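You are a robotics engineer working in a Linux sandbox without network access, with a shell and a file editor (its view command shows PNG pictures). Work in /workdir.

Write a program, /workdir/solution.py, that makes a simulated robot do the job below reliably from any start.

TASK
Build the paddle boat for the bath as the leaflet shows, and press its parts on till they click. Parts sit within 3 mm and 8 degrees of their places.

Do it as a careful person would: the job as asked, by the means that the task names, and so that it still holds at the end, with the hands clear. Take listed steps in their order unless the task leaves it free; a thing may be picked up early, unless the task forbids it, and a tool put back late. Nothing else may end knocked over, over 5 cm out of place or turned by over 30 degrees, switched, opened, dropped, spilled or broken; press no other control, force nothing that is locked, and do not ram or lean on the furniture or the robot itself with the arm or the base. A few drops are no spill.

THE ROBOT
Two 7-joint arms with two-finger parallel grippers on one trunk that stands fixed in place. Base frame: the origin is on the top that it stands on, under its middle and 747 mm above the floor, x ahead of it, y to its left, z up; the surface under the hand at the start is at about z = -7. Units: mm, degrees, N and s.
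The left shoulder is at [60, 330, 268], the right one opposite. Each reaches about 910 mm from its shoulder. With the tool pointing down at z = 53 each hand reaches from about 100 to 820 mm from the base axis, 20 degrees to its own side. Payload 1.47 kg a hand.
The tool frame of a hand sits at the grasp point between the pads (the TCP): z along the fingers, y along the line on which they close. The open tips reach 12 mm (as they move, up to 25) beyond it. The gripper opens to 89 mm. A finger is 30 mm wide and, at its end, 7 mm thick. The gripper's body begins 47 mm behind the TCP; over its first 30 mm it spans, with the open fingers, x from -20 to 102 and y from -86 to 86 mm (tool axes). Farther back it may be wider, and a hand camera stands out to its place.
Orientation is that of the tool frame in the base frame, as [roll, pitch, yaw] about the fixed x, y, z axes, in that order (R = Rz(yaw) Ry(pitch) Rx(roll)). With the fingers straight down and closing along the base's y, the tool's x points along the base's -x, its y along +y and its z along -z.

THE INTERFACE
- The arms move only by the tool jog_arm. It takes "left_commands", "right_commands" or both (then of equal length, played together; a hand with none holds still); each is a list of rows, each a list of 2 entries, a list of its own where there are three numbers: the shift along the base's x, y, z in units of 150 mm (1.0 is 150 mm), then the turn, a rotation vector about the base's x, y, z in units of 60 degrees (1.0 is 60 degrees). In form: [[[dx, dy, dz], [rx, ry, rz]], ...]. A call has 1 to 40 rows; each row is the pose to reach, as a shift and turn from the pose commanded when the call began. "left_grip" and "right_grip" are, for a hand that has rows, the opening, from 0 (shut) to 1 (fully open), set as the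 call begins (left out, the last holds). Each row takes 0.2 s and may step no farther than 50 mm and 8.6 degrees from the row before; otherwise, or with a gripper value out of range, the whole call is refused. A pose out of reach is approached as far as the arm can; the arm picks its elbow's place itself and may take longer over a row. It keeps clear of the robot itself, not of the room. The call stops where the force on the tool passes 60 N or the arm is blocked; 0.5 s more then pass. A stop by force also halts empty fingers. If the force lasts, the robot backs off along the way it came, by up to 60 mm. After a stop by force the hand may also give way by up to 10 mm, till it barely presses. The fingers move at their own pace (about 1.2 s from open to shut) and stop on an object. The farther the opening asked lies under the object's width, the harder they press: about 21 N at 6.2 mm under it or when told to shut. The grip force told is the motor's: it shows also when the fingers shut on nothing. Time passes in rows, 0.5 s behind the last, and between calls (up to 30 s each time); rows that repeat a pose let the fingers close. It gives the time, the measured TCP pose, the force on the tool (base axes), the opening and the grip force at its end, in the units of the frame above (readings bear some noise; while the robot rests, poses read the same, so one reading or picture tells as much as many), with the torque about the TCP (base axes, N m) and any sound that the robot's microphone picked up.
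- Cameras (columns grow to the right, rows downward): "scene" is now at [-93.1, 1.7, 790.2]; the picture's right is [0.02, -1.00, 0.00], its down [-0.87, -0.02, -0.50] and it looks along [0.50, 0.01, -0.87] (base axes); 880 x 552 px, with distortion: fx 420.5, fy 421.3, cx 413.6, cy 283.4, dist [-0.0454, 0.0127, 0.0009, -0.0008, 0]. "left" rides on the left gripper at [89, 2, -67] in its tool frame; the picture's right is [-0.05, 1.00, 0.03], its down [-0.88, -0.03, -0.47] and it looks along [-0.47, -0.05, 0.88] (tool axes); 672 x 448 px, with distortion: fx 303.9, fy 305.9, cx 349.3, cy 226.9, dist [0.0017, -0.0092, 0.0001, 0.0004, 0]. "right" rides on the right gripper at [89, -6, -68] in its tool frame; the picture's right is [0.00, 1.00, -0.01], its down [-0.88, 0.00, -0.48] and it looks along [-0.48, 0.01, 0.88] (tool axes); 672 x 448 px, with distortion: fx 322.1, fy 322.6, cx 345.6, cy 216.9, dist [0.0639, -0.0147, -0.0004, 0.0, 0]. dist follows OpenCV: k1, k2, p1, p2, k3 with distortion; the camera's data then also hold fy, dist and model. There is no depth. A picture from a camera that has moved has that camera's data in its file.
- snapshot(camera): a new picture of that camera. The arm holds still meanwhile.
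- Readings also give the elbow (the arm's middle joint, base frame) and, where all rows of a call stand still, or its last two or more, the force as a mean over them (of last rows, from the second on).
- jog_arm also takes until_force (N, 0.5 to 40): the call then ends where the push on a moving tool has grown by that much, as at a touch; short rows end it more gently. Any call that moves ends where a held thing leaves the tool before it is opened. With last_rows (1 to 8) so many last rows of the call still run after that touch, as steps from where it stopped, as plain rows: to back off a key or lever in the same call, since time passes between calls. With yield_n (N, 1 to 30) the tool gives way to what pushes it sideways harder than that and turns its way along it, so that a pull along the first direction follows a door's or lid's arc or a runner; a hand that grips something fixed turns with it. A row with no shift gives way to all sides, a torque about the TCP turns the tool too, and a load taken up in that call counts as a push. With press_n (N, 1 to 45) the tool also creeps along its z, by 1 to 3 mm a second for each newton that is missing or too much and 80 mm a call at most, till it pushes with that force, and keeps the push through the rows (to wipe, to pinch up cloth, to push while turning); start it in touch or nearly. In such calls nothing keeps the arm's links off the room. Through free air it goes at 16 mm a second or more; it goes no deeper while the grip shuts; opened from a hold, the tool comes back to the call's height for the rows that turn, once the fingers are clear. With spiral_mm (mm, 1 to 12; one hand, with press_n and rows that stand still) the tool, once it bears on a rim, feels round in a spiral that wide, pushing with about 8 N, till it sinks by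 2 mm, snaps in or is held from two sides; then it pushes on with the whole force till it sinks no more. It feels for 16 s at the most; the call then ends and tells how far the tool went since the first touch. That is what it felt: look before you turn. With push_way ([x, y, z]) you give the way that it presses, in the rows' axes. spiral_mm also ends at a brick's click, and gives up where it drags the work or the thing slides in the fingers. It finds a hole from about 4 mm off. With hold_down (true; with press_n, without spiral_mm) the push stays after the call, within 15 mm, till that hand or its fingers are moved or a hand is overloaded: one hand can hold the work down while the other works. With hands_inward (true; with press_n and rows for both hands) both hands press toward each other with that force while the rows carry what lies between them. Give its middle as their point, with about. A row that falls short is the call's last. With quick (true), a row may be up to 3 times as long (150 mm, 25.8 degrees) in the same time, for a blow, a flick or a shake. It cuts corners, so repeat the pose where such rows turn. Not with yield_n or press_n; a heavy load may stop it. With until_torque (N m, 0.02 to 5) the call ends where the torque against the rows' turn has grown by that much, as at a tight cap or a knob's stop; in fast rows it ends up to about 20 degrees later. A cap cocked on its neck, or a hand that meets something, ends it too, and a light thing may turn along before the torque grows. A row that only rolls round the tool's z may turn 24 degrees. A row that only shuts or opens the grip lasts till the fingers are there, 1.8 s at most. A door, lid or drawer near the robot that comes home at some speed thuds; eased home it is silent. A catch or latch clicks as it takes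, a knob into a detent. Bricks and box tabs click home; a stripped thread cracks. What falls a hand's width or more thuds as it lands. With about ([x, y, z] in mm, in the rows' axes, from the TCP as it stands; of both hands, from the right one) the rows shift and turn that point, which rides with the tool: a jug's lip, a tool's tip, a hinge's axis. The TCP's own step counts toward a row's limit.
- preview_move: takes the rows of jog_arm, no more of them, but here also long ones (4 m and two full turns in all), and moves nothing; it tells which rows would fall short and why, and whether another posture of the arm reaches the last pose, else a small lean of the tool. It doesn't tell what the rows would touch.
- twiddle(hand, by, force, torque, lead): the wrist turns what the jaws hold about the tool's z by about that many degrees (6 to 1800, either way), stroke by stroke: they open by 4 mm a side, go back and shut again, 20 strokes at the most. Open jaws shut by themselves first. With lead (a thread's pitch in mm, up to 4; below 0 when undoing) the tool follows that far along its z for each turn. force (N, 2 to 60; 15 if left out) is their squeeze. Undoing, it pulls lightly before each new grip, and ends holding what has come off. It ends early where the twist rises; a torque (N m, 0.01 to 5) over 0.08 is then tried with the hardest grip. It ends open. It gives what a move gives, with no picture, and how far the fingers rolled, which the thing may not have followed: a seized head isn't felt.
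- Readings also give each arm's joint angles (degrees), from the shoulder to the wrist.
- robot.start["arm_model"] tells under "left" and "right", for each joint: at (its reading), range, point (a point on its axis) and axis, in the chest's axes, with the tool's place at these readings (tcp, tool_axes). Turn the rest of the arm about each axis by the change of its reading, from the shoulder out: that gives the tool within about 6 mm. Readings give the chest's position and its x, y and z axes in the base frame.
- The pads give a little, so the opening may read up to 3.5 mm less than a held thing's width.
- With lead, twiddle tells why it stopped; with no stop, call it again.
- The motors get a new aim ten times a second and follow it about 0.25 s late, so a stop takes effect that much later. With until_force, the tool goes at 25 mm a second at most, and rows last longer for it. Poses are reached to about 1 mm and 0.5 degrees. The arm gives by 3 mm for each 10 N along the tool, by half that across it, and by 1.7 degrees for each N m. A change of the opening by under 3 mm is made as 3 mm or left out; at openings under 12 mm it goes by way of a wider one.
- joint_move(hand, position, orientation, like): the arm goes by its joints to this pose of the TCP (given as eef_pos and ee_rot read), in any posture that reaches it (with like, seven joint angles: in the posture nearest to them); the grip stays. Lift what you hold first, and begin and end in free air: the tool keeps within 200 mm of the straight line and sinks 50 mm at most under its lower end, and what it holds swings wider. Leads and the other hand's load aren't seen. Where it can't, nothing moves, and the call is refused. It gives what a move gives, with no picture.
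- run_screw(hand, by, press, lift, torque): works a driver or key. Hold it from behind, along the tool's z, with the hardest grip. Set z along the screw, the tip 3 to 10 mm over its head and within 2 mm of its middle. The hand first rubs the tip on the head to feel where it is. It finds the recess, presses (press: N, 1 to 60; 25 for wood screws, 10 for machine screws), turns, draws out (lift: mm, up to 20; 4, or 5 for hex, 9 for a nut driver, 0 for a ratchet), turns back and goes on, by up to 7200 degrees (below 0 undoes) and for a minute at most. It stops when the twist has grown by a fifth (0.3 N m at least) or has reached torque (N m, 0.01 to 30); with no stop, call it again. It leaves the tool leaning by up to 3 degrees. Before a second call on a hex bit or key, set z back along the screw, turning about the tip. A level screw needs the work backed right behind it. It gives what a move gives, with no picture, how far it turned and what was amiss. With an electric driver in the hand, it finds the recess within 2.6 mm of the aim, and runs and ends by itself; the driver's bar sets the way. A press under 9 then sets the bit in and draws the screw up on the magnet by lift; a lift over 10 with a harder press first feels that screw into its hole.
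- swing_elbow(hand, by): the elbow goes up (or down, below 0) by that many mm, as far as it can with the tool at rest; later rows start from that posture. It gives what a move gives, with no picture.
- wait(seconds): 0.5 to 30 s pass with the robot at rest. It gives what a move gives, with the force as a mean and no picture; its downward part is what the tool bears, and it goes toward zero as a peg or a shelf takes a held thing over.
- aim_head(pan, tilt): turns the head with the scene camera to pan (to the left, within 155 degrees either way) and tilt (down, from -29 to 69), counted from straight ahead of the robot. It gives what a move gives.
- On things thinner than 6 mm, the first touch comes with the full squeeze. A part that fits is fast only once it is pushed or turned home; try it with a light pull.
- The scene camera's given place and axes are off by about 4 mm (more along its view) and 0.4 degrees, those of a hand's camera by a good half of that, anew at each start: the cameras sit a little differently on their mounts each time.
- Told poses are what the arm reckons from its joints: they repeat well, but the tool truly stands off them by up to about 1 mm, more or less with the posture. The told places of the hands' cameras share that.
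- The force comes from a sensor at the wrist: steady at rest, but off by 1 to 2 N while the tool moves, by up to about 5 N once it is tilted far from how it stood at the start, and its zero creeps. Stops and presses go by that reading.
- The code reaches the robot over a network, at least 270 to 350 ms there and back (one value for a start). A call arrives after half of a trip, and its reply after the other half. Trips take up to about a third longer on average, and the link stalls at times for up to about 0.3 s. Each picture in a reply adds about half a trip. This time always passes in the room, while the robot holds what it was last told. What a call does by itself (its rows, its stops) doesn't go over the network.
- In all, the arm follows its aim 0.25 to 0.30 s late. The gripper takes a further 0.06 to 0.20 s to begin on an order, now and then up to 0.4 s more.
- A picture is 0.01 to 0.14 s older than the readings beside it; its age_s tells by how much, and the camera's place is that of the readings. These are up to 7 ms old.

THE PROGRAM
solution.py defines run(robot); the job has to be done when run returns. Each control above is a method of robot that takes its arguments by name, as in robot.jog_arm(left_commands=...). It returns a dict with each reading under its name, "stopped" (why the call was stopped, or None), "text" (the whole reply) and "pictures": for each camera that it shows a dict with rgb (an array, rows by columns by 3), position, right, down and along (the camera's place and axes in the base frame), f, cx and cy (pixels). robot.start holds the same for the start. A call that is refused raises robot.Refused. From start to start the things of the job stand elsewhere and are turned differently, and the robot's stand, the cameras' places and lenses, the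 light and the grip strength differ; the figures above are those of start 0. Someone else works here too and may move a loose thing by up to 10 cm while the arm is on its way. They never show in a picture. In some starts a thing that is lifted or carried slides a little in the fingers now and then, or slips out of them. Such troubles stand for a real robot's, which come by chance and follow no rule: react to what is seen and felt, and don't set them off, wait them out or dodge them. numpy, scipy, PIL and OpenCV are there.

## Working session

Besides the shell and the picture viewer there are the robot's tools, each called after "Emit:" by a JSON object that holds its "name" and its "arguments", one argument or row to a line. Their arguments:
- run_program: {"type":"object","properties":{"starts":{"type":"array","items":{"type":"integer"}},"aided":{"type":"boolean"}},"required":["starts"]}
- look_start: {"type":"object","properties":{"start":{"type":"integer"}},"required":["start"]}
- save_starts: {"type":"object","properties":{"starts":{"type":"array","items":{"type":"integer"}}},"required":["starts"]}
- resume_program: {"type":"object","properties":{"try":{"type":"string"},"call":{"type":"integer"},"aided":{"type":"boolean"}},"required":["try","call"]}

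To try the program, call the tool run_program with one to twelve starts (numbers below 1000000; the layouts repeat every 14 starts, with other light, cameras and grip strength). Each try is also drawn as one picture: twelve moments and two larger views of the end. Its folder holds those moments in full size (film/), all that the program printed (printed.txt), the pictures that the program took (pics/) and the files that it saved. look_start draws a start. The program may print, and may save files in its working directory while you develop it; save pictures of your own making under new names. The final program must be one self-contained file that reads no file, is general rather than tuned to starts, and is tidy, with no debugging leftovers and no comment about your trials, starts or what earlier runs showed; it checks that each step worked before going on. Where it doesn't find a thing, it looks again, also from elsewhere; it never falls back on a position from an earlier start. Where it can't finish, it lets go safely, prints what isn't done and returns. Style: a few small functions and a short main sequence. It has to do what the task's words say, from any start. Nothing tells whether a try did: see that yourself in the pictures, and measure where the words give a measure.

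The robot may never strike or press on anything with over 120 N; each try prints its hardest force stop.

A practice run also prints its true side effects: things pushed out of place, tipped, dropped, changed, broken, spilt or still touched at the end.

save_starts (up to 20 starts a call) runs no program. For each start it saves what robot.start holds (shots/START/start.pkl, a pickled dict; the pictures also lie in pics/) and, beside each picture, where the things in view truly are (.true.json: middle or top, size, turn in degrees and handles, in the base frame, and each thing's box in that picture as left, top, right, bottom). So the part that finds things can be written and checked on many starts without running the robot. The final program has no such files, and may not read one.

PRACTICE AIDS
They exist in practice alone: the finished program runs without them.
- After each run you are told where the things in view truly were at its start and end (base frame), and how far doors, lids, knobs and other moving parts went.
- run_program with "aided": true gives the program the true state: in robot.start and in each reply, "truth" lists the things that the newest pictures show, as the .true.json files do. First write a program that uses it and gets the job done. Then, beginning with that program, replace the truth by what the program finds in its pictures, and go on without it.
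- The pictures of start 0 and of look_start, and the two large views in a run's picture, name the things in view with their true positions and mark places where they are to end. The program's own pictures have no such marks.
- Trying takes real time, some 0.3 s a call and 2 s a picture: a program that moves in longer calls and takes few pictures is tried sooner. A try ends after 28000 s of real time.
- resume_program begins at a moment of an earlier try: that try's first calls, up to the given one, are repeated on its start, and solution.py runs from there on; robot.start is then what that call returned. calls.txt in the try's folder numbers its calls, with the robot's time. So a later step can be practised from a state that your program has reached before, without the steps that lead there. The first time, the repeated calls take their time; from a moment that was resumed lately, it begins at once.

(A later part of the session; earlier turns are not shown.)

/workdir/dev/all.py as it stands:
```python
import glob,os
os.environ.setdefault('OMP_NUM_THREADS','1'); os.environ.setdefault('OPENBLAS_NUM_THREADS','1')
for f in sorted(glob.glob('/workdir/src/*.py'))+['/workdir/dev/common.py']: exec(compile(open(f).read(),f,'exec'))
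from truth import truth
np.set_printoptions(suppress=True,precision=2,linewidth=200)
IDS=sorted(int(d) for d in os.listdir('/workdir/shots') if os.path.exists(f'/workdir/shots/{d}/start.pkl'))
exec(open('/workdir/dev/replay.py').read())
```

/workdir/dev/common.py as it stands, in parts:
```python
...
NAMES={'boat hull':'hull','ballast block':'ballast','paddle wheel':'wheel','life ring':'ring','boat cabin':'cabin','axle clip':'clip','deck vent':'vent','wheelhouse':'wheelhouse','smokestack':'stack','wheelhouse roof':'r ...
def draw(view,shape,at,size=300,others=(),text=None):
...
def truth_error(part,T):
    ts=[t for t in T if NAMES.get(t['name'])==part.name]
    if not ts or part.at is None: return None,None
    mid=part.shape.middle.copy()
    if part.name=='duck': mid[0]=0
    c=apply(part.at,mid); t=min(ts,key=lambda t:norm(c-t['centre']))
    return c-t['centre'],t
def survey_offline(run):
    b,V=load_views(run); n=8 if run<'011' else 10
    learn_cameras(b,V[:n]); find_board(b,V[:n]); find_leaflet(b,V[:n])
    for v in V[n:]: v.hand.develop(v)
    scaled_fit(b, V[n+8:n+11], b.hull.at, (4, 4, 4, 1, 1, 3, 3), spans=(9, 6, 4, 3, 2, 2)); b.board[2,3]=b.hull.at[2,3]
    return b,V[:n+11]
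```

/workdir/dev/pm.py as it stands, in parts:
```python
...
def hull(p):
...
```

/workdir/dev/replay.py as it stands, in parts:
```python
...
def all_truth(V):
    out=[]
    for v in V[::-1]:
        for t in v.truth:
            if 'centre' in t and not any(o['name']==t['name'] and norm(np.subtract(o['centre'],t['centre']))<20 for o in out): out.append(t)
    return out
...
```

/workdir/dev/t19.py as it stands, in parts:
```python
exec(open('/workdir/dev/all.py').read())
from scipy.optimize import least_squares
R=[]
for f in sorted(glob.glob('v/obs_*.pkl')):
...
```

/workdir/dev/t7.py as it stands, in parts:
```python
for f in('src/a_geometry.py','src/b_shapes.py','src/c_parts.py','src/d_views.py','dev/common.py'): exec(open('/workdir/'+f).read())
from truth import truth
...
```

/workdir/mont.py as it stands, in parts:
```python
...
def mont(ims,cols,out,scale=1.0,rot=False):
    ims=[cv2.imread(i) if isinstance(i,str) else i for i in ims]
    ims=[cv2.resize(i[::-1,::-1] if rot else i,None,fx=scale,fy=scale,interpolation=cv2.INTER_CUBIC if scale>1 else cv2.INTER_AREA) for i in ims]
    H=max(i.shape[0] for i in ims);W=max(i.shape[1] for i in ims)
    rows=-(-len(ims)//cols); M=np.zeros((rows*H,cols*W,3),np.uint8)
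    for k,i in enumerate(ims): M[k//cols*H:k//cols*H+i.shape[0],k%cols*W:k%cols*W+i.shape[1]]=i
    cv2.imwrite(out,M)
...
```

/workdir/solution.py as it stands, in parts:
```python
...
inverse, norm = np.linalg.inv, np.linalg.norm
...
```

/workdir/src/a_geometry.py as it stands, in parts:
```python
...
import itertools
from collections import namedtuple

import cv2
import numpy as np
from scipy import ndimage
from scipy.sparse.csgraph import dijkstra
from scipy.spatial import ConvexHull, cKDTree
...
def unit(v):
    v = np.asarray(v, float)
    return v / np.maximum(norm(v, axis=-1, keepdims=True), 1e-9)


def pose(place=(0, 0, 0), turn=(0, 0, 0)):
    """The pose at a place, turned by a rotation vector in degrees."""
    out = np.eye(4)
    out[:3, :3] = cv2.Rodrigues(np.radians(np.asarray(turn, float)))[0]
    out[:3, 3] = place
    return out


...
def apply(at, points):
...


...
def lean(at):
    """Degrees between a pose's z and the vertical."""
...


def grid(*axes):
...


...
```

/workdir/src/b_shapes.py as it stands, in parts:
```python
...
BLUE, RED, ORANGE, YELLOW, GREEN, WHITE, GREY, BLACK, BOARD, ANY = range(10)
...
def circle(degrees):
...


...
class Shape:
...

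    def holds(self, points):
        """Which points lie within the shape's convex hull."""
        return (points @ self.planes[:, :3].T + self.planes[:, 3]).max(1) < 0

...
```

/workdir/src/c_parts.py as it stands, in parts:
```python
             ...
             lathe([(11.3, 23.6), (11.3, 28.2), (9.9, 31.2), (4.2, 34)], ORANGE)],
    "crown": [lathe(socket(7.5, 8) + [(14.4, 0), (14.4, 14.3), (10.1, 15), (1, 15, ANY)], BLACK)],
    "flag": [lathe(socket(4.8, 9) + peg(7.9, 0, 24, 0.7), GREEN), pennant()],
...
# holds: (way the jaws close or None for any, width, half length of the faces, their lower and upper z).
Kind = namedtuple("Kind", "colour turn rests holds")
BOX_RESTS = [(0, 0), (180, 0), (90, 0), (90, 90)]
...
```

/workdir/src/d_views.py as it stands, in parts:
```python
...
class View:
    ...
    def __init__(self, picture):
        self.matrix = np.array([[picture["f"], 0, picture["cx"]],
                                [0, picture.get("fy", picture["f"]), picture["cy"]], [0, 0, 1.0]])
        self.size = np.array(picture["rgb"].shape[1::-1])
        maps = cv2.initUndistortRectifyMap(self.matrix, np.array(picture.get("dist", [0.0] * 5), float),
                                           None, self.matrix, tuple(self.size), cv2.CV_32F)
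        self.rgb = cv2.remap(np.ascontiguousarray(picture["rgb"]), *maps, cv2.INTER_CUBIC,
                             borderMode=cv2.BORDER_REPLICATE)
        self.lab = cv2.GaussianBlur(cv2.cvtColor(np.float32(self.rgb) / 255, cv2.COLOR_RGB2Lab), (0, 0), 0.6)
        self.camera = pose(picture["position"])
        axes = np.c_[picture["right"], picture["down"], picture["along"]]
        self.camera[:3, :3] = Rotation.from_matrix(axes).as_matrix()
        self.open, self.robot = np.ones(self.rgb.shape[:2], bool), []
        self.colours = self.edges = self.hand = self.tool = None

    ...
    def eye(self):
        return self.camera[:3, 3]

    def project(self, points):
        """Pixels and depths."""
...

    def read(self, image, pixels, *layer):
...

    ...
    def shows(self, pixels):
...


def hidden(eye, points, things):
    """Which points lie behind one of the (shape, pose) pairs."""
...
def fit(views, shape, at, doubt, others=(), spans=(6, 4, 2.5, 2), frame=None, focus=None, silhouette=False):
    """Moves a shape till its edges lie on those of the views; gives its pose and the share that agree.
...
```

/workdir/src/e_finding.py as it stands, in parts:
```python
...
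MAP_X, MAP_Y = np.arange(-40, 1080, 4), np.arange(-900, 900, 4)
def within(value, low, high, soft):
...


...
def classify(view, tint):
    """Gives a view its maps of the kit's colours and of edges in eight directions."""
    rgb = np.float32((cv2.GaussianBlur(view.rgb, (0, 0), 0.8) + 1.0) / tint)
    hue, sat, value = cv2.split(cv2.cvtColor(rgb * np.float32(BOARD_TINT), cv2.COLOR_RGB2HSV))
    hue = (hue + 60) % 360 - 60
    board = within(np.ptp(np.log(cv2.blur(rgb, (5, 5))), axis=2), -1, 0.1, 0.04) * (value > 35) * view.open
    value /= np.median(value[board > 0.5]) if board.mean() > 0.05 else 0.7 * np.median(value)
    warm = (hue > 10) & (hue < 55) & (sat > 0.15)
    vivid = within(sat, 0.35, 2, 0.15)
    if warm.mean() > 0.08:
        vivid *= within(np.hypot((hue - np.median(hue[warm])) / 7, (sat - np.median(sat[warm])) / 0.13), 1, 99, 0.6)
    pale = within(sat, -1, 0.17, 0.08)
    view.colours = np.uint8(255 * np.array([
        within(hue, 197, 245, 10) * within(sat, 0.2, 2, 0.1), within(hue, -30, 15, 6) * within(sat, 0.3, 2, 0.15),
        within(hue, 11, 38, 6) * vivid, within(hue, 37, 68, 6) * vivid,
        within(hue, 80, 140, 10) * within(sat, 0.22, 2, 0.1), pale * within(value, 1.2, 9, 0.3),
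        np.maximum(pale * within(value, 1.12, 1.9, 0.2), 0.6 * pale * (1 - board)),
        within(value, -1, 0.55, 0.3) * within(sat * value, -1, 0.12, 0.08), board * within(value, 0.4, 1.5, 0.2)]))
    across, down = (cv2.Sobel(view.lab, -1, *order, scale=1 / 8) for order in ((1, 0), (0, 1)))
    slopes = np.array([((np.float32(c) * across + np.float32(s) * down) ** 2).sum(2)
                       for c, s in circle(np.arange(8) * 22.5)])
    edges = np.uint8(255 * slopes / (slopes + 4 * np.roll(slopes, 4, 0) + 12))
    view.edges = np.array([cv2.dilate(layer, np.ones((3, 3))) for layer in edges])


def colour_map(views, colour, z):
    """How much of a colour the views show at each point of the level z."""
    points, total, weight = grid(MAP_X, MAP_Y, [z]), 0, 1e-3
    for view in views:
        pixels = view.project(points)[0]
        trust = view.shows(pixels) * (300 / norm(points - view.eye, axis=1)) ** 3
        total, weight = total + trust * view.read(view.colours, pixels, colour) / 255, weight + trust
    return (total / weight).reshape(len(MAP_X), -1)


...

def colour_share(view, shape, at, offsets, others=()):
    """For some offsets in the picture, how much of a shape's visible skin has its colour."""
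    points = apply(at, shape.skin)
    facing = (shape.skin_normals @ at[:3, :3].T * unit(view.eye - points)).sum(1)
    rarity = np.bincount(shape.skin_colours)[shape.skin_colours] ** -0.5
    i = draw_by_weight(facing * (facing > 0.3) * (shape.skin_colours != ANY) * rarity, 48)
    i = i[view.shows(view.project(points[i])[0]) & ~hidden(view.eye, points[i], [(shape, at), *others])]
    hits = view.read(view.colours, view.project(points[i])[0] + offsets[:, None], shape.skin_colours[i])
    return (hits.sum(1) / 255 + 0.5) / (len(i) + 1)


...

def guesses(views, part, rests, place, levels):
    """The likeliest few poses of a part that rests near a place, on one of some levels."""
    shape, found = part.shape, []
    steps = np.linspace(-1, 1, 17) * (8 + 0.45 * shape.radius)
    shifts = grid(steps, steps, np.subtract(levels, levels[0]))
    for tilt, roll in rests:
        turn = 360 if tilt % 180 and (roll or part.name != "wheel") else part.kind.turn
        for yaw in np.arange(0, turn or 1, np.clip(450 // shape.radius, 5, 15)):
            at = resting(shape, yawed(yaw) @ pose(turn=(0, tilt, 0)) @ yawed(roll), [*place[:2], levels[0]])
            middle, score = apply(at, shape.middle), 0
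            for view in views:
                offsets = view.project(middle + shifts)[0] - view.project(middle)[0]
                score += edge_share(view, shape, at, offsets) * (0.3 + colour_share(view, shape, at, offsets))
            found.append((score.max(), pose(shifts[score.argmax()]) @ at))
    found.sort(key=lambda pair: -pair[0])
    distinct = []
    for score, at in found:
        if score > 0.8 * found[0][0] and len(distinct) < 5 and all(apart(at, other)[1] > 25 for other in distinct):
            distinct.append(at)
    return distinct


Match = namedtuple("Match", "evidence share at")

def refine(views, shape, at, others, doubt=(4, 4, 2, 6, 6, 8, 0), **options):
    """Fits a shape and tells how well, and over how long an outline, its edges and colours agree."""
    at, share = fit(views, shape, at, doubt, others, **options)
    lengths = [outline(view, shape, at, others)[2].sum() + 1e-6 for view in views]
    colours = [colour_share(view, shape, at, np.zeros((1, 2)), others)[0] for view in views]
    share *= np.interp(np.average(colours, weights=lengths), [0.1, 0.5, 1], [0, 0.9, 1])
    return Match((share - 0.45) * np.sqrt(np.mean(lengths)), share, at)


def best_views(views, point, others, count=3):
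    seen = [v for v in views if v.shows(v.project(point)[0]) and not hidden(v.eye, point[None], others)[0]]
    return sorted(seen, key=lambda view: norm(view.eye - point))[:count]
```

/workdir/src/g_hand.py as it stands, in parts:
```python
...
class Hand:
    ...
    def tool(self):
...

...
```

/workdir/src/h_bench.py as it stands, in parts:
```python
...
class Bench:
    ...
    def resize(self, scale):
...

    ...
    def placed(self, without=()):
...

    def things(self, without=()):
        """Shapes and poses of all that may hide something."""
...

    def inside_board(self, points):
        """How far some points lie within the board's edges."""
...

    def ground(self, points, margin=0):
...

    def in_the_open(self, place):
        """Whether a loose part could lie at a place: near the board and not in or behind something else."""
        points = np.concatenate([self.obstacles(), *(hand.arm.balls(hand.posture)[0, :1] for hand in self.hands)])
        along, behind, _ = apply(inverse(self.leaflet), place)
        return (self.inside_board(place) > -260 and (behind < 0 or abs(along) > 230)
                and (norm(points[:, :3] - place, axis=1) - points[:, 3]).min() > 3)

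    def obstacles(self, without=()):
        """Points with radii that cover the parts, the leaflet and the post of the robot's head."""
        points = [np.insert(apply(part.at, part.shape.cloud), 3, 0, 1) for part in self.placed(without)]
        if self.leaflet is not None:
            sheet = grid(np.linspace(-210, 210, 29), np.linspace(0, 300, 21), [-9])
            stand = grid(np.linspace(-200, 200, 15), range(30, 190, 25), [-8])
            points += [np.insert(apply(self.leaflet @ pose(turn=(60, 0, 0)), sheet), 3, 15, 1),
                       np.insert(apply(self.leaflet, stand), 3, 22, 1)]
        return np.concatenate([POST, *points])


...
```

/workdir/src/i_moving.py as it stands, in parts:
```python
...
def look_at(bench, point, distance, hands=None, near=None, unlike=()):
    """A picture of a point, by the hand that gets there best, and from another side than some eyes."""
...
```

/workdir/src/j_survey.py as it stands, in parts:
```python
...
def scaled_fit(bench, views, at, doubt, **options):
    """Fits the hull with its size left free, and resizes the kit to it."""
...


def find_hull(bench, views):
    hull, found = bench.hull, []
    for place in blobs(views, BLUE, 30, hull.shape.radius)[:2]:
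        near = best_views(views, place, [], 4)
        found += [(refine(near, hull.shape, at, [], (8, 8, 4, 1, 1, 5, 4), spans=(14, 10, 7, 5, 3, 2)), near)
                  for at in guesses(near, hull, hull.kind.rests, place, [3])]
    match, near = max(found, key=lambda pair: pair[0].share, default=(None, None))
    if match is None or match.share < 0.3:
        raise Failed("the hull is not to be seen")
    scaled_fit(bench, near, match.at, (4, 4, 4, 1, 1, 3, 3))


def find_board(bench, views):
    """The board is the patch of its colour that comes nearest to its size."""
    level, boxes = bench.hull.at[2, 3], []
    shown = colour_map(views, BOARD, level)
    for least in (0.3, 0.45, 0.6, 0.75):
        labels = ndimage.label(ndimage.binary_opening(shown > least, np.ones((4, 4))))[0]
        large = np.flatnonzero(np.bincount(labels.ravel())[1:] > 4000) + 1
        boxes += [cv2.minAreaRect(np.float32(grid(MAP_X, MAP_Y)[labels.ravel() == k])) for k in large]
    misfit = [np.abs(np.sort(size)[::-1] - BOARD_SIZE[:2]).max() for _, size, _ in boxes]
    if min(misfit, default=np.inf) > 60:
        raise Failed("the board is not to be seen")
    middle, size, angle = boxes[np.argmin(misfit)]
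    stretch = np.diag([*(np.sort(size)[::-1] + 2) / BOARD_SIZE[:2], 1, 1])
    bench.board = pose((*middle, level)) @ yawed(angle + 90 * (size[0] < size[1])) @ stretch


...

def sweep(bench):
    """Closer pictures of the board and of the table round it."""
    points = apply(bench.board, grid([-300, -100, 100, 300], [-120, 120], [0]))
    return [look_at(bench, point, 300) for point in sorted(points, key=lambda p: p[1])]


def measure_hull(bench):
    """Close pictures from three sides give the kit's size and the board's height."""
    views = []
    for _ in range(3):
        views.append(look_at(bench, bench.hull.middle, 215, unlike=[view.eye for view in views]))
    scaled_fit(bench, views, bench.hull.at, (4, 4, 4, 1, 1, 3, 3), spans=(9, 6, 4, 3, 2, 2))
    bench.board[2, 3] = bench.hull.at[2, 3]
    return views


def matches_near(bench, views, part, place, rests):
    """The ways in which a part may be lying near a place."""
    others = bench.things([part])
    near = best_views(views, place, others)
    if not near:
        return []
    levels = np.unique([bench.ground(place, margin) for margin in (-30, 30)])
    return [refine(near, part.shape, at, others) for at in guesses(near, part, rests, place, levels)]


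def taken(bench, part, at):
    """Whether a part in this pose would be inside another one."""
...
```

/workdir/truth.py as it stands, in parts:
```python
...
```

View /workdir/v/a.png

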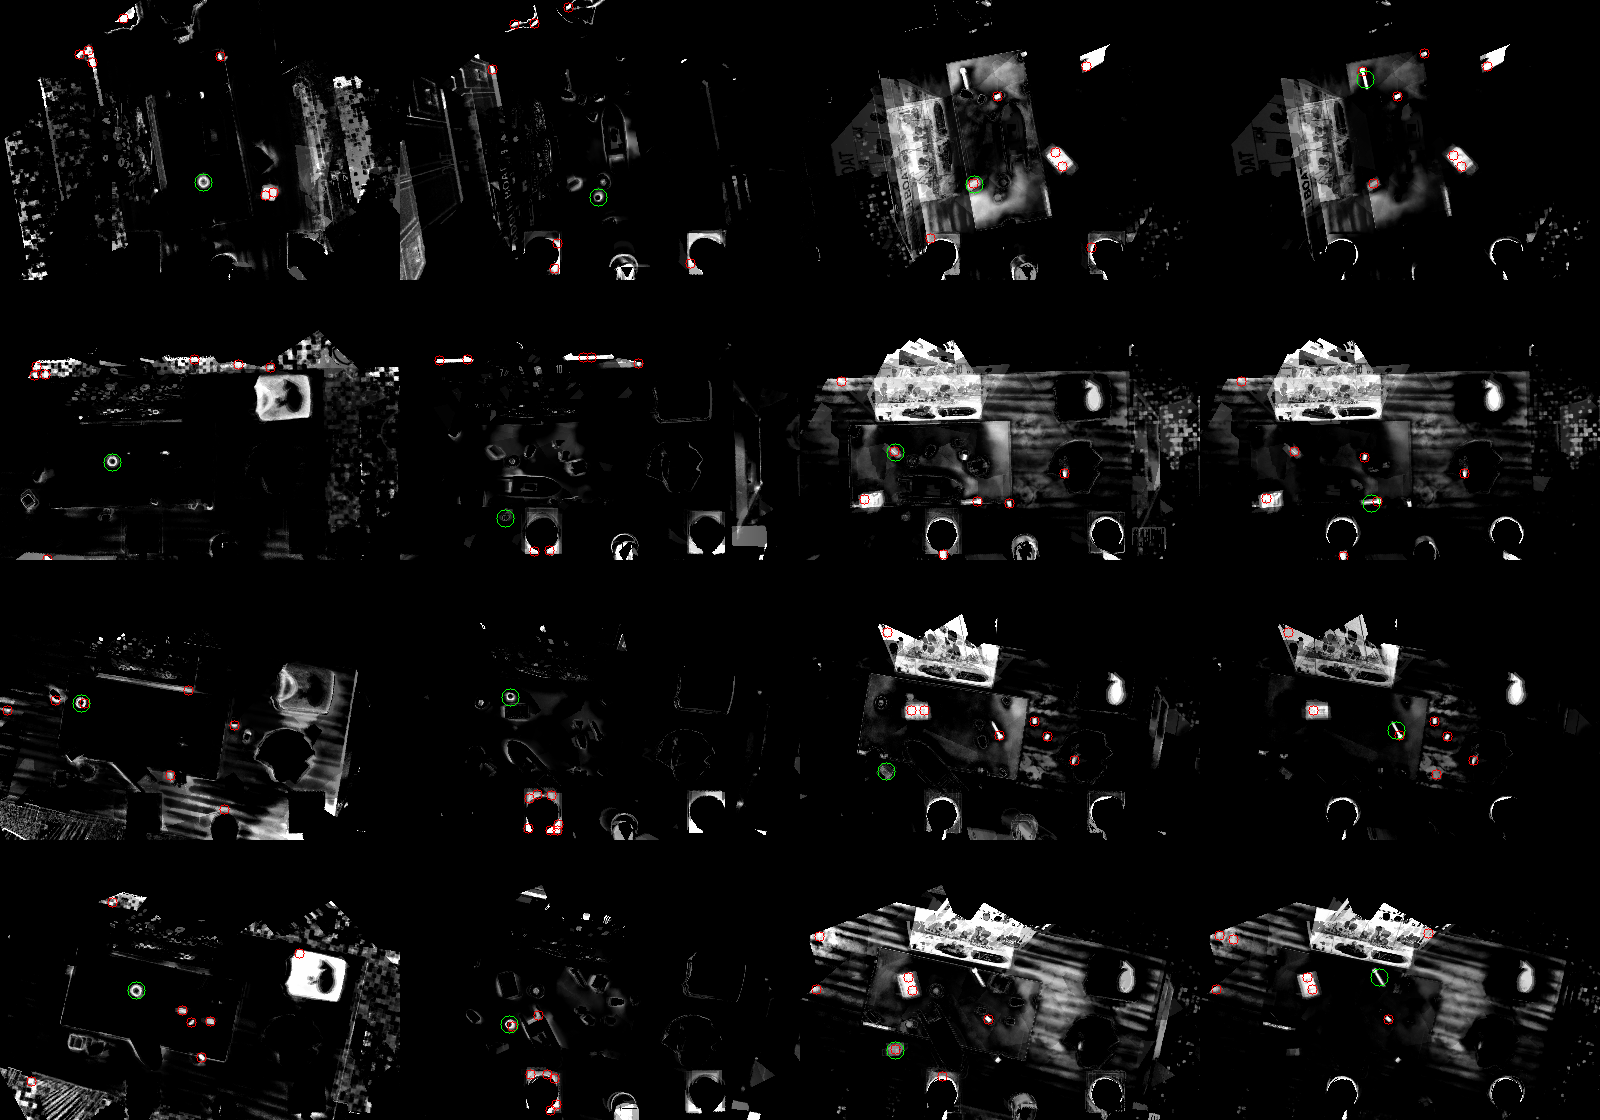

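```bash
cd /workdir && python3 - <<'E'
import re
def sub(p,a,b):
    s=open(p).read(); assert a in s,(p,a); open(p,'w').write(s.replace(a,b))
def between(p,a,b,new):
    s=open(p).read(); i=s.index(a); j=s.index(b,i) if b else len(s); open(p,'w').write(s[:i]+new+s[j:])
open('dev/ed.py','w').write('''def sub(p,a,b):
    p=path(p); s=open(p).read(); assert a in s,(p,a); open(p,'w').write(s.replace(a,b))
def cut(p,a,b,new):
    p=path(p); s=open(p).read(); i=s.index(a); j=s.index(b,i+1) if b else len(s); open(p,'w').write(s[:i]+new+s[j:])
def path(p):
    import glob
    return glob.glob(f'/workdir/src/{p}_*.py')[0] if len(p)==1 else p
''')
exec(open('dev/ed.py').read())
cut('e','def colour_map','def colour_share','''def plan_view(views, images, z):
    """The mean of one image for each view, as seen from straight above the level z."""
    points, total, weight = grid(MAP_X, MAP_Y, [z]), 0, 1e-3
    for view, image in zip(views, images):
        pixels = view.project(points)[0]
        trust = view.shows(pixels) * (300 / norm(points - view.eye, axis=1)) ** 3
        total, weight = total + trust * view.read(image, pixels) / 255, weight + trust
    return (total / weight).reshape(len(MAP_X), -1)


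def blobs(views, shape, z):
    """Places where a patch of a shape's colours stands out, and how clearly."""
    colours = np.flatnonzero(np.bincount(shape.skin_colours)[:BOARD] > 0.25 * len(shape.skin))
    size = shape.radius / 4
    shown = plan_view(views, [view.colours[colours].max(0) * (view.odd if size < 20 else 1) for view in views], z)
    shown = ndimage.grey_closing(np.sqrt(shown), 6)
    peaks = ndimage.gaussian_filter(shown, size / 3) - ndimage.gaussian_filter(shown, size)
    i, j = np.nonzero((peaks == ndimage.maximum_filter(peaks, int(min(size, 7)) * 2 + 1)) & (peaks > 0.04))
    return np.c_[MAP_X[i], MAP_Y[j], np.full(len(i), z)], peaks[i, j]


''')
sub('e','''    across, down = (cv2.Sobel''','''    ground = cv2.resize(cv2.medianBlur(view.rgb[::4, ::4].copy(), 31), tuple(view.size))
    contrast = ((view.lab - cv2.cvtColor(np.float32(ground) / 255, cv2.COLOR_RGB2Lab)) ** 2) @ [1, 3, 3]
    view.odd = np.float16(contrast / (contrast + 400))
    across, down = (cv2.Sobel''')
sub('d','self.colours = self.edges =','self.colours = self.odd = self.edges =')
s=open('src/c_parts.py').read(); s=re.sub(r'Kind\([A-Z]+, ','Kind(',s).replace('"colour turn rests holds"','"turn rests holds"'); open('src/c_parts.py','w').write(s)
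sub('j','''    for place in blobs(views, BLUE, 30, hull.shape.radius)[:2]:''','''    places, clarity = blobs(views, hull.shape, 30)
    for place in places[np.argsort(-clarity)[:3]]:''')
sub('j','colour_map(views, BOARD, level)','plan_view(views, [view.colours[BOARD] for view in views], level)')
cut('h','    def in_the_open','    def obstacles','''    def likelihood(self, places):
        """How likely a loose part is to lie at some places: near the board and not in or behind something."""
        along, behind, _ = apply(inverse(self.leaflet), places).T
        free = (behind < 10) | (np.abs(along) > 215)
        for base in [np.zeros(3)] + [hand.arm.shoulder for hand in self.hands]:
            free &= np.abs(places - base)[:, :2].max(1) > (75 if base.any() else 60)
        for part in self.placed():
            free &= ~part.shape.holds(apply(inverse(part.at), places))
        return free * np.exp(np.minimum(self.inside_board(places), 0) / 150)

''')
cut('j','def sweep','def measure_hull','''def sweep(bench, distance):
    """Closer pictures of the board and of the table round it, by both hands."""
    points, views = apply(bench.board, grid([-300, -100, 100, 300], [-130, 130], [0])), []
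    for hand, point in itertools.product(bench.hands, sorted(points, key=lambda p: p[1])):
        if norm(point - hand.arm.shoulder) < 880:
            with suppress(Failed):
                views.append(look_at(bench, point, distance, [hand]))
    return views


''')
sub('a','from collections import namedtuple\n','from collections import namedtuple\nfrom contextlib import suppress\n')
sub('a','from scipy.sparse','from scipy.optimize import least_squares\nfrom scipy.sparse')
cut('j','def matches_near',None,'''def match_near(bench, views, part, place):
    """The way in which a part is likeliest to be lying near a place."""
    others = bench.things([part])
    near = best_views(views, place, others)
    levels = np.unique([bench.ground(place, margin) for margin in (-30, 30)])
    found = [refine(near, part.shape, at, others) for at in near and guesses(near, part, place, levels)]
    return max((match for match in found if not bench.taken(part, match.at)),
               key=lambda match: match.share, default=Match(0, None))


def find_parts(bench, views, least):
    """Looks for the parts whose places aren't known, the large ones first."""
    for part in sorted(bench.parts, key=lambda part: -np.prod(np.ptp(part.shape.corners, axis=0))):
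        if part.at is None:
            places, clarity = blobs(views, part.shape, bench.board[2, 3] + 14)
            chance = clarity * bench.likelihood(places)
            matches = (match_near(bench, views, part, places[i]) for i in np.argsort(-chance)[:10] if chance[i])
            part.at = next((match.at for match in matches if match.share > least), None)


def sighting(bench, view, part):
    """The direction, in the tool's axes, in which a view shows a part's middle, if it does so clearly."""
    frame = pose(part.middle - view.eye) @ view.camera
    at, share = fit([view], part.shape, part.at, (5, 5, 0, 0, 0, 0, 0), bench.things([part]), frame=frame)
    return unit(apply(at, part.shape.middle) - view.eye) @ view.tool[:3, :3] if share > 0.55 else None


def tune_camera(bench, hand, views):
    """Shifts and turns a camera on its mount till its lines of sight to each part meet in one point."""
    seen = [(k, view.tool, ray) for k, part in enumerate(bench.placed()) for view in views
            if view.hand is hand and view.shows(view.project(part.middle)[0])
            and (ray := sighting(bench, view, part)) is not None]
    if len(seen) < 20:
        return
    which, tools, rays = map(np.array, zip(*seen))
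    same = which[:, None] == which

    def misses(x):
        change = pose(x[:3], x[3:])
        eyes, ways = (tools @ change @ hand.mount)[:, :3, 3:], (tools @ change)[:, :3, :3] @ rays[..., None]
        across = (np.eye(3) - ways * ways.transpose(0, 2, 1)) * -250 * ways[:, 2:] / eyes[:, 2:]
        meet = np.linalg.pinv(np.tensordot(same, across, 1), 1e-6) @ np.tensordot(same, across @ eyes, 1)
        return np.r_[(across @ (meet - eyes)).ravel(), 0.7 * x]

    x = least_squares(misses, np.zeros(6), loss="soft_l1", f_scale=0.5).x
    hand.mount = pose(x[:3], x[3:]) @ hand.mount
    for view in views:
        view.camera = view.tool @ view.hand.mount
    return x
''')
sub('e','def guesses(views, part, rests, place, levels)','def guesses(views, part, place, levels)')
sub('e','for tilt, roll in rests','for tilt, roll in part.kind.rests')
sub('j','guesses(near, hull, hull.kind.rests, place, [3])','guesses(near, hull, place, [3])')
sub('e','"evidence share at"','"share at"')
sub('e','Match((share - 0.45) * np.sqrt(np.mean(lengths)), share, at)','Match(share, at)')
sub('e','how well, and over how long an outline, its','how well its')
sub('h','''    def obstacles(''','''    def taken(self, part, at):
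        """Whether a part in some pose would be inside another one."""
        return any(shape.holds(apply(inverse(there) @ at, part.shape.cloud)).mean() > 0.3
                   for shape, there in self.things([part]))

    def obstacles(''')
E
cat > dev/t17.py <<'E'
exec(open('/workdir/dev/all.py').read())
_m=match_near; LOG={}
def match_near(b,V,p,pl):
    m=_m(b,V,p,pl); LOG.setdefault(p,[]).append(int(100*m.share)); return m
for run in sys.argv[1:]:
    b,V=survey_offline(run); T=all_truth(V); t0=time.time(); find_parts(b,V,0.5); t1=time.time(); xs=[tune_camera(b,h,V) for h in b.hands]; t2=time.time()
    scaled_fit(b, V[-3:], b.hull.at, (4, 4, 4, 1, 1, 3, 3)); b.board[2,3]=b.hull.at[2,3]
    for p in b.placed([b.hull]):
        m=refine(best_views(V,p.middle,b.things([p])),p.shape,p.at,b.things([p])); LOG[p].append(f'>{m.share:.2f}'); p.at=m.at if m.share>0.5 else None
    find_parts(b,V,0.5)
    e,t=truth_error(b.hull,T); print('==',run,round(t1-t0),round(t2-t1),round(time.time()-t2),'s',e.round(1),round(b.scale*252.3-t['size'][0],1),xs); ims=[]; out=[]
    for p in b.parts[1:]:
        e,t=truth_error(p,T)
        if p.at is None: print(p.name,'MISSING',LOG[p],[t['centre'] for t in T if NAMES.get(t['name'])==p.name]); continue
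        out.append(f"{p.name} {norm(e) if e is not None else -1:.1f}{' !!'+str(e.round()) if e is not None and norm(e)>2.5 else ''} "+','.join(map(str,LOG[p])))
        ims.append(draw(best_views(V,p.middle,b.things([p]))[0],p.shape,p.at,106,text=p.name))
    print('; '.join(out)); mont(ims,15,f'v/d_{run}.png')
E
python3 dev/t17.py 010_start0 010_start1 010_start3 010_start5 010_start7 009_start4 & python3 dev/t17.py 010_start6 009_start13 010_start10 010_start11 010_start12; wait
```

```text
== 010_start6 18 3 2 s [-0.3 -0.1  0.1] -0.6 [None, array([-0.08,  0.31, -0.38,  0.08, -0.28, -0.12])]
ballast 0.7 8,16,15,13,3,56,>0.62; cabin 0.4 56,>0.65; wheel 0.6 3,60,>0.69; clip 0.8 72,>0.81; clip 1.1 76,>0.87; vent 0.5 68,>0.74; vent 0.8 72,>0.76; stack 0.8 51,>0.74; wheelhouse 0.9 13,54,>0.65; ring 0.3 4,58,>0.82; crown 1.0 75,>0.86; roof 0.6 16,62,>0.73; duck 1.0 74,>0.79; mast 0.9 66,>0.78; flag 0.7 75,>0.78
== 009_start13 21 3 2 s [ 0.7 -0.6 -0.4] -0.7 [array([ 0.04, -0.02,  0.1 , -0.05, -0.  , -0.01]), None]
ballast 0.7 29,68,>0.71; cabin 0.7 55,>0.57; wheel 0.9 7,4,62,>0.63; clip 1.4 71,>0.71; clip 0.5 73,>0.74; vent 0.9 73,>0.74; vent 1.0 78,>0.66; stack 0.3 80,>0.82; wheelhouse 1.1 64,>0.66; ring 1.2 91,>0.91; crown 0.8 24,13,0,0,0,6,0,55,>0.70; roof 1.2 74,>0.74; duck 0.9 42,75,>0.75; mast 4.0 !![ 1. -0.  4.] 16,65,>0.68; flag 0.6 65,>0.67
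== 010_start10 32 2 21 s [ 0.3 -0.2 -0. ] -0.8 [array([-0.12, -0.29,  0.17, -0.24, -0.13,  0.05]), None]
ballast MISSING [8, 14, 4, 20, 10, 1, 21, 1, 3, 6, 7, 3, 32, 22, 1, 4, 2, 21, 13, 0] [[232.0, 552.0, 13.0]]
wheel MISSING [3, 39, 8, 0, 1, 0, 29, 7, 12, 12, 33, 0, 3, 18, 4, 12, 12, 17, 11, 7] [[208.0, 176.0, 28.0]]
vent MISSING [23, 16, 18, 14, 3, 15, 16, 16, 28, 3, 0, 20, 0, 20, 25, 13, 17, 15, 19, 30] [[373.0, -95.0, 8.0], [426.0, -42.0, 8.0]]
cabin 0.7 57,>0.65; clip 0.8 76,>0.77; clip 1.2 72,>0.76; vent 1.2 23,16,18,14,3,15,68,>0.70; stack 0.7 75,>0.81; wheelhouse 0.7 13,68,>0.75; ring 1.0 80,>0.93; crown 0.3 78,>0.70; roof 0.3 62,>0.77; duck 0.5 73,>0.81; mast 0.5 73,>0.77; flag 1.1 70,>0.77
== 010_start11 19 3 2 s [ 0.4 -0.5 -0.3] -0.4 [array([ 0.15, -0.05,  0.17,  0.03, -0.26,  0.07]), None]
ballast 0.3 13,33,25,57,>0.62; cabin 0.8 69,>0.71; wheel 0.3 54,>0.64; clip 0.5 73,>0.73; clip 1.1 0,54,>0.60; vent 1.2 24,23,76,>0.79; vent 1.1 24,23,69,>0.76; stack 0.4 64,>0.74; wheelhouse 0.6 58,>0.63; ring 0.7 11,9,82,>0.82; crown 0.4 77,>0.82; roof 1.4 64,>0.78; duck 0.4 75,>0.75; mast 0.3 69,>0.81; flag 0.4 69,>0.69
== 010_start12 15 3 2 s [ 0.2  0.5 -0.1] -0.6 [array([-0.  , -0.01,  0.  ,  0.02,  0.05,  0.1 ]), array([-0.02,  0.14,  0.28, -0.02, -0.23,  0.  ])]
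ballast 1.5 21,69,>0.74; cabin 0.8 70,>0.71; wheel 1.5 71,>0.73; clip 1.9 78,>0.80; clip 0.7 81,>0.84; vent 1.1 67,>0.70; vent 0.8 71,>0.74; stack 0.7 73,>0.79; wheelhouse 0.7 10,69,>0.72; ring 0.9 6,82,>0.87; crown 1.1 77,>0.79; roof 1.6 84,>0.84; duck 0.9 78,>0.80; mast 1.4 17,83,>0.81; flag 1.4 73,>0.73
== 010_start0 17 3 2 s [-0.   0.2  0.3] -1.3 [array([-0.  , -0.01, -0.  ,  0.11,  0.08,  0.09]), array([-0.3 ,  0.48, -0.04,  0.13, -0.21,  0.06])]
ballast 1.7 61,>0.59; cabin 1.0 54,>0.62; wheel 0.5 5,4,63,>0.64; clip 0.8 75,>0.79; clip 0.4 77,>0.81; vent 0.7 64,>0.68; vent 1.0 69,>0.70; stack 0.9 76,>0.84; wheelhouse 1.4 8,57,>0.66; ring 0.2 13,76,>0.86; crown 0.5 72,>0.79; roof 3.8 !![ 1. -1. -4.] 21,26,78,>0.75; duck 0.9 79,>0.78; mast 1.0 79,>0.81; flag 0.6 68,>0.71
== 010_start1 18 3 2 s [-0.5  0.1  0.3] -0.9 [array([-0.05, -0.14, -0.31,  0.04,  0.2 , -0.11]), array([-0.  ,  0.32,  0.02,  0.03, -0.05,  0.09])]
ballast 0.6 14,8,62,>0.67; cabin 0.7 56,>0.61; wheel 0.3 69,>0.70; clip 0.3 79,>0.80; clip 0.5 72,>0.77; vent 0.9 14,14,59,>0.66; vent 0.5 14,14,65,>0.69; stack 0.5 77,>0.78; wheelhouse 1.0 58,>0.68; ring 0.6 7,6,86,>0.90; crown 1.3 73,>0.83; roof 0.2 12,8,85,>0.84; duck 0.5 73,>0.82; mast 0.9 34,4,70,>0.77; flag 0.5 68,>0.68
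== 010_start3 15 3 2 s [0.3 0.4 0.7] -0.8 [array([ 0.25,  0.25,  0.1 ,  0.28,  0.11, -0.18]), array([ 0.  , -0.  , -0.  ,  0.28, -0.17,  0.11])]
ballast 0.7 14,51,>0.66; cabin 1.1 54,>0.62; wheel 0.5 55,>0.61; clip 0.6 68,>0.74; clip 0.8 0,72,>0.82; vent 0.7 57,>0.68; vent 0.5 62,>0.73; stack 0.5 67,>0.79; wheelhouse 6.0 !![-0.  0. -6.] 62,>0.65; ring 0.5 5,5,76,>0.82; crown 0.4 66,>0.74; roof 1.2 77,>0.78; duck 0.8 63,>0.71; mast 1.1 58,>0.71; flag 0.8 56,>0.67
== 010_start5 27 3 9 s [-0.1 -0.2  0.7] -1.0 [array([-0.02,  0.29,  0.18,  0.07,  0.08, -0.02]), None]
ballast 1.0 4,32,15,26,20,12,12,25,20,48,33,27,20,14,13,22,16,50; cabin 0.6 60,>0.61; wheel 0.4 9,5,61,>0.63; clip 0.8 78,>0.81; clip 1.2 81,>0.83; vent 1.0 67,>0.69; vent 0.8 0,21,21,17,16,71,>0.72; stack 0.3 80,>0.81; wheelhouse 1.7 14,67,>0.68; ring 0.5 4,10,2,79,>0.79; crown 1.1 77,>0.79; roof 0.9 80,>0.81; duck 1.1 43,72,>0.74; mast 0.9 27,23,18,39,75,>0.79; flag 0.7 77,>0.79
== 010_start7 22 3 7 s [-0.1  0.6  0.4] -0.7 [array([ 0.13,  0.37, -0.19, -0.19, -0.17,  0.14]), None]
ballast 0.3 22,60,>0.61; cabin 0.5 63,>0.66; wheel 0.4 57,>0.67; clip 1.2 72,>0.82; clip 0.5 0,65,>0.83; vent 0.6 57,>0.64; vent 0.3 0,70,>0.74; stack 0.6 77,>0.79; wheelhouse 2.1 66,>0.68; ring 0.4 73,>0.83; crown 0.6 10,12,7,3,7,11,0,9,0,0,10,10,10,3,0,0,13,1,78; roof 0.6 22,26,5,76,>0.76; duck 0.9 68,>0.75; mast 0.1 70,>0.76; flag 0.9 62,>0.68
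== 009_start4 15 3 2 s [0.7 0.5 0.1] -0.2 [array([ 0.  ,  0.01, -0.01, -0.29,  0.11, -0.25]), array([ 0.26,  0.17,  0.34,  0.12, -0.22, -0.05])]
ballast 0.7 5,20,58,>0.61; cabin 0.7 61,>0.65; wheel 0.3 59,>0.67; clip 1.2 79,>0.81; clip 1.0 77,>0.82; vent 1.0 66,>0.70; vent 0.2 75,>0.75; stack 1.0 79,>0.83; wheelhouse 1.6 17,59,>0.65; ring 1.1 88,>0.92; crown 0.6 74,>0.81; roof 0.4 73,>0.74; duck 0.9 72,>0.71; mast 2.6 !![ 1.  2. -0.] 54,>0.65; flag 1.2 69,>0.70
```

```bash
cd /workdir && cat > dev/t20.py <<'E'
exec(open('/workdir/dev/all.py').read())
rows=[]
for arg in sys.argv[1:]:
    run,names=arg.split(':'); b,V=survey_offline(run); T=all_truth(V)
    for name in names.split(','):
        part=next(p for p in b.parts if p.name==name); shape=part.shape
        colours = np.flatnonzero(np.bincount(shape.skin_colours)[:BOARD] > 0.25 * len(shape.skin))
        m=cv2.cvtColor(np.uint8(255*np.sqrt(plan_view(V,[v.colours[colours].max(0)*v.odd for v in V],b.board[2,3]+14))),cv2.COLOR_GRAY2BGR)
        pl,c=blobs(V,shape,b.board[2,3]+14); pl=pl[np.argsort(-c*b.likelihood(pl))[:10]]
        px=lambda p:(int((p[1]+900)/4),int((p[0]+40)/4))
        for p in pl: cv2.circle(m,px(p),5,(0,0,255),1)
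        ims=[]
        for t in T:
            if NAMES.get(t['name'])==name:
                cv2.circle(m,px(t['centre']),9,(0,255,0),1); c=np.array(t['centre'])
                for v in best_views(V,c,b.things()):
                    p=v.project(c)[0]; r=int(shape.radius*1.5*320/norm(v.eye-c))
                    ims.append(np.vstack([cv2.resize(cv2.getRectSubPix(np.ascontiguousarray(i),(2*r,2*r),tuple(p)),(140,140)) for i in (v.rgb[...,::-1],np.dstack([v.colours[colours].max(0)]*3))]))
        rows.append(np.hstack([m[::-1,::-1][:,:380]]+ims[:3]))
mont(rows,2,'v/a.png')
E
python3 dev/t20.py 010_start10:ballast,wheel,vent 010_start7:crown 010_start5:ballast 009_start13:crown 010_start6:ballast 010_start11:ballast
```

```text
(no output)
```

View /workdir/v/a.png

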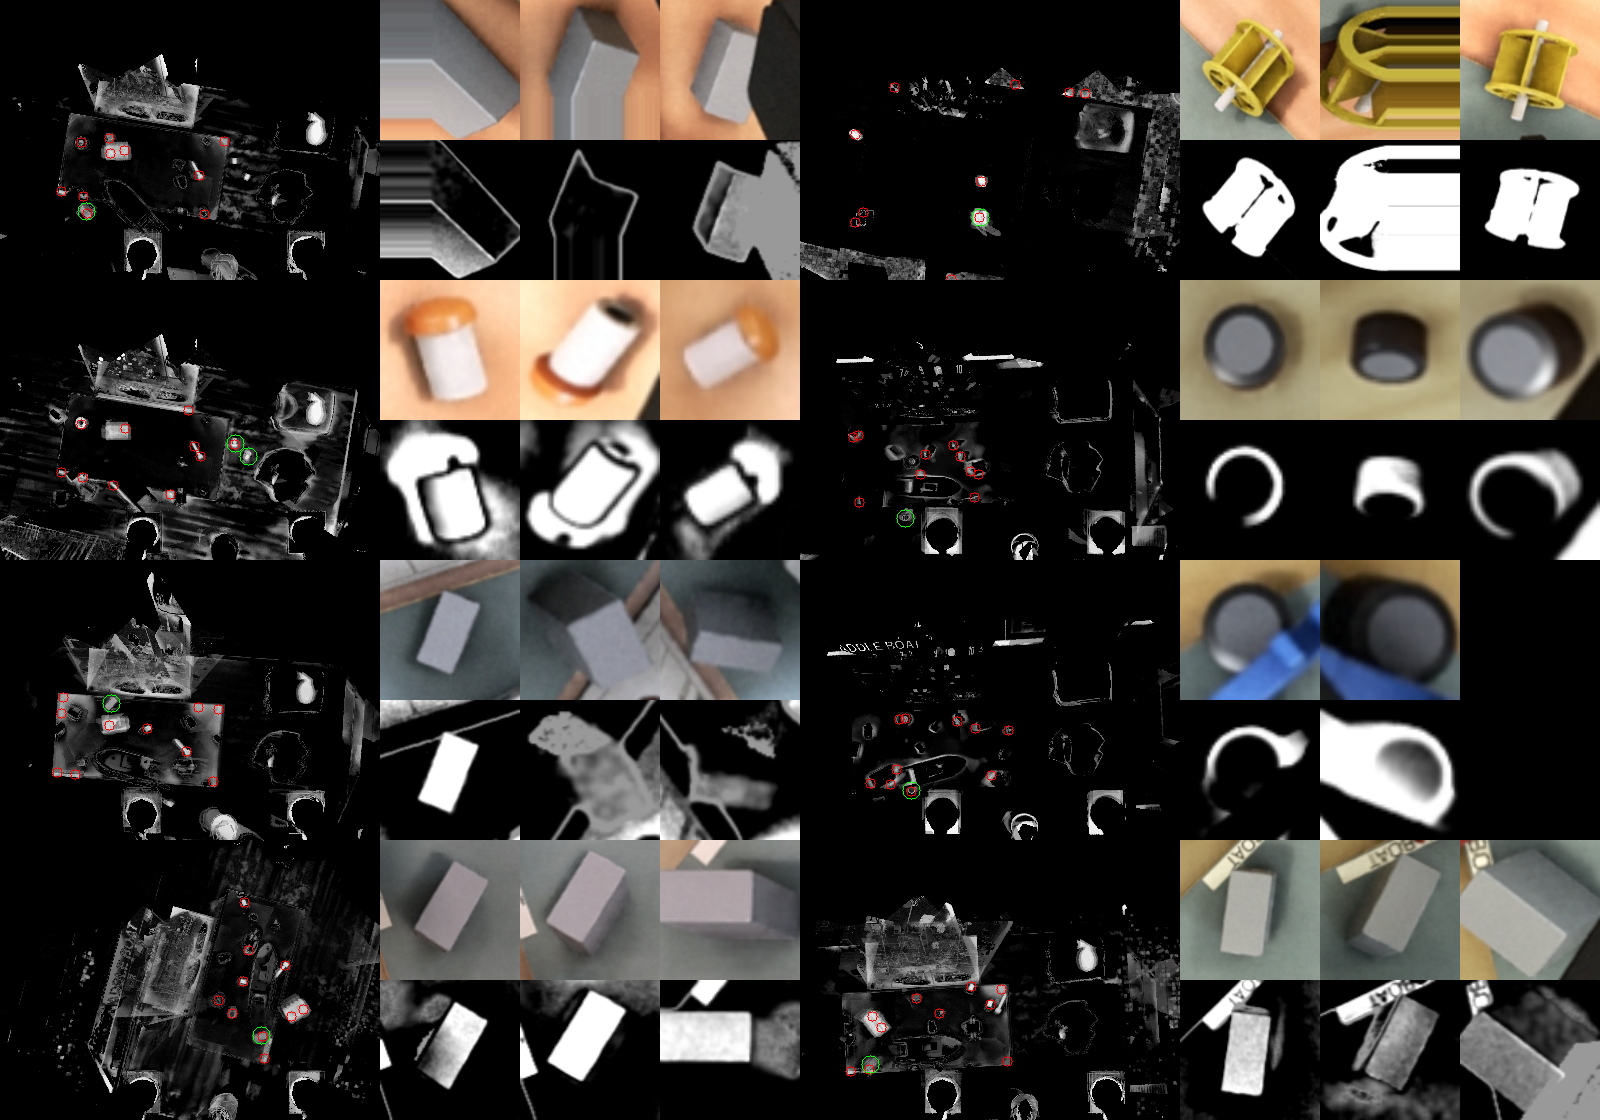

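```bash
cd /workdir && python3 - <<'E'
exec(open('dev/ed.py').read())
cut('e','def best_views',None,'''def best_views(views, point, radius, others, count=3):
    """The nearest views that show most of a ball round a point."""
    probes = point + 0.7 * radius * unit(grid([-1, 0, 1], [-1, 0, 1], [0]))
    worth = [np.mean(view.shows(view.project(probes)[0]) & ~hidden(view.eye, probes, others)) ** 2
             / norm(view.eye - point) for view in views]
    return [views[i] for i in np.argsort(worth)[::-1][:count] if worth[i] > 0.3 * max(worth)]
''')
sub('e','np.maximum(pale * within(value, 1.12, 1.9, 0.2), 0.6 * pale * (1 - board))','pale * np.maximum(within(value, 1.12, 1.9, 0.2), 0.7 - 0.3 * board)')
sub('j','best_views(views, place, [], 4)','best_views(views, place, hull.shape.radius, [], 4)')
sub('j','best_views(views, place, others)','best_views(views, place, part.shape.radius, others)')
sub('j','[:10] if chance','[:20] if chance')
sub('h','/ 150)','/ 250)')
sub('h','holds(apply(inverse(part.at), places))','holds(apply(inverse(part.at), places), 4)')
sub('b','def holds(self, points):','def holds(self, points, margin=0):')
sub('b','.max(1) < 0','.max(1) < margin')
sub('c','(1, 15, ANY)], BLACK','(1, 15, GREY)], BLACK')
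sub('e','> 0.25 * len(shape.skin))','> 0.08 * len(shape.skin))')
sub('dev/t17.py','best_views(V,p.middle,','best_views(V,p.middle,p.shape.radius,')
sub('dev/t17.py',',xs); ims',"); ims")
sub('dev/t17.py','        out.append(','        if len(LOG[p])>4 or e is None or norm(e)>2 or str(LOG[p][-1])<">0.6": out.append(')
E
python3 dev/t17.py 010_start0 010_start1 010_start3 010_start5 010_start7 009_start4 & python3 dev/t17.py 010_start6 009_start13 010_start10 010_start11 010_start12; wait
```

```text
== 010_start0 20 3 3 s [-0.   0.2  0.3] -1.4
wheel 0.5 6,3,4,63,>0.64; roof 3.8 !![ 1. -1. -4.] 21,21,78,>0.75
== 010_start1 20 4 3 s [-0.4  0.1  0.3] -0.9
flag 2.2 65,>0.69
== 010_start3 18 3 3 s [0.2 0.4 0.7] -0.9
ballast 0.6 25,18,17,20,22,59,>0.67; wheelhouse 5.9 !![-0.  0. -6.] 62,>0.65
== 010_start5 33 3 3 s [-0.1 -0.2  0.7] -1.0
ballast 1.0 27,32,12,26,20,16,18,12,7,25,18,18,13,49,8,10,17,50,>0.52; crown 1.1 13,14,25,74,>0.76; mast 1.0 26,22,18,39,78,>0.78
== 010_start7 17 3 2 s [-0.1  0.6  0.4] -0.7
wheelhouse 2.2 66,>0.68
== 009_start4 16 3 3 s [0.7 0.5 0.1] -0.2
ballast 0.1 20,13,56,>0.59
== 010_start6 18 3 3 s [-0.3 -0.1  0.1] -0.7
ballast 0.7 18,19,16,23,20,57,>0.63
== 009_start13 21 3 3 s [ 0.7 -0.6 -0.4] -0.7
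cabin 0.7 59,>0.59; crown 0.8 8,4,5,31,5,4,5,13,65,>0.69; mast 4.0 !![ 1. -0.  4.] 14,65,>0.68
== 010_start10 37 3 22 s [ 0.3 -0.2 -0. ] -0.7
wheel MISSING [3, 47, 5, 6, 12, 1, 1, 2, 0, 0, 3, 0, 2, 15, 0, 0, 29, 3, 0, 0, 48, 2, 0, 0, 1, 15, 1, 26, 0, 2, 13, 0, 31, 5, 6, 5, 0, 0, 24, 19] [[208.0, 176.0, 28.0]]
vent 1.2 22,18,14,11,68,>0.69; vent 1.1 22,18,14,11,15,16,16,69,>0.68
== 010_start11 32 3 4 s [ 0.4 -0.5 -0.3] -0.5
ballast 0.3 17,33,41,26,30,22,58,>0.59; clip 344.4 !![339.  62.  -0.] 48,0,0,17,13,0,0,18,0,0,13,0,4,0,0,0,0,0,0,0,47,50
== 010_start12 17 4 3 s [ 0.2  0.5 -0.1] -0.6
crown 1.1 10,5,5,12,12,13,77,>0.78
```

```bash
cd /workdir && cat > dev/t21.py <<'E'
exec(open('/workdir/dev/all.py').read())
ims=[]
for arg in sys.argv[1:]:
    run,names=arg.split(':'); b,V=survey_offline(run); T=all_truth(V); find_parts(b,V,0.55); [tune_camera(b,h,V) for h in b.hands]; scaled_fit(b, V[-3:], b.hull.at, (4, 4, 4, 1, 1, 3, 3)); b.board[2,3]=b.hull.at[2,3]
    for name in names.split(','):
        for part in [p for p in b.parts if p.name==name]: part.at=None
        for t in T:
            if NAMES.get(t['name'])==name:
                c=np.array(t['centre']); m=match_near(b,V,part,c); W=best_views(V,c,part.shape.radius,b.things()); m2=refine(W,part.shape,m.at,b.things())
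                print(run,name,c,t['tilt'],t['yaw'],b.inside_board(c).round(),[(round(k.share,2),(apply(k.at,part.shape.middle)-c).round(1),lean(k.at).round()) for k in (m,m2)])
                ims+=[draw(v,part.shape,m2.at,260,b.things()) for v in (W*3)[:3]]
mont(ims,6,'v/a.png')
E
python3 dev/t21.py 010_start10:wheel 010_start11:clip 010_start3:wheelhouse 009_start13:mast,cabin 010_start5:ballast 010_start0:roof
```

```text
010_start10 wheel [208. 176.  28.] 9 87.0 -13.0 [(np.float64(0.6), array([0.5, 0.5, 0.3]), np.float64(8.0)), (np.float64(0.65), array([0.6, 0.5, 0.2]), np.float64(10.0))]
010_start11 clip [166. 343.  14.] 0 53.0 9.0 [(np.float64(0.73), array([ 0.5,  0. , -0.1]), np.float64(1.0)), (np.float64(0.73), array([ 0.5,  0. , -0.1]), np.float64(1.0))]
010_start11 clip [167. 219.  14.] 0 33.0 3.0 [(np.float64(0.48), array([-0. , -0.7, -1. ]), np.float64(91.0)), (np.float64(0.48), array([-0. , -0.7, -1.1]), np.float64(91.0))]
010_start3 wheelhouse [350. 689.  17.] 0 -179.0 8.0 [(np.float64(0.69), array([-0.2,  0. ,  1.3]), np.float64(2.0)), (np.float64(0.69), array([-0.2,  0. ,  1.5]), np.float64(2.0))]
009_start13 mast [409.  18.   5.] 101 -74.0 -28.0 [(np.float64(0.7), array([ 0.8, -0.7,  2.5]), np.float64(102.0)), (np.float64(0.71), array([ 0.8, -0.8,  2.3]), np.float64(102.0))]
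009_start13 cabin [210. 567.  21.] 0 118.0 65.0 [(np.float64(0.59), array([ 0.4, -0.1, -0.5]), np.float64(1.0)), (np.float64(0.6), array([ 0.4, -0.1, -0.5]), np.float64(1.0))]
010_start5 ballast [505. 452.  21.] 0 -43.0 25.0 [(np.float64(0.52), array([-0.6,  0.4, -0.7]), np.float64(1.0)), (np.float64(0.52), array([-0.6,  0.4, -0.7]), np.float64(1.0))]
010_start0 roof [ 304. -184.    1.] 0 -11.0 -90.0 [(np.float64(0.75), array([ 0.5, -0.4, -2. ]), np.float64(5.0)), (np.float64(0.75), array([ 0.5, -0.5, -2.3]), np.float64(5.0))]
```

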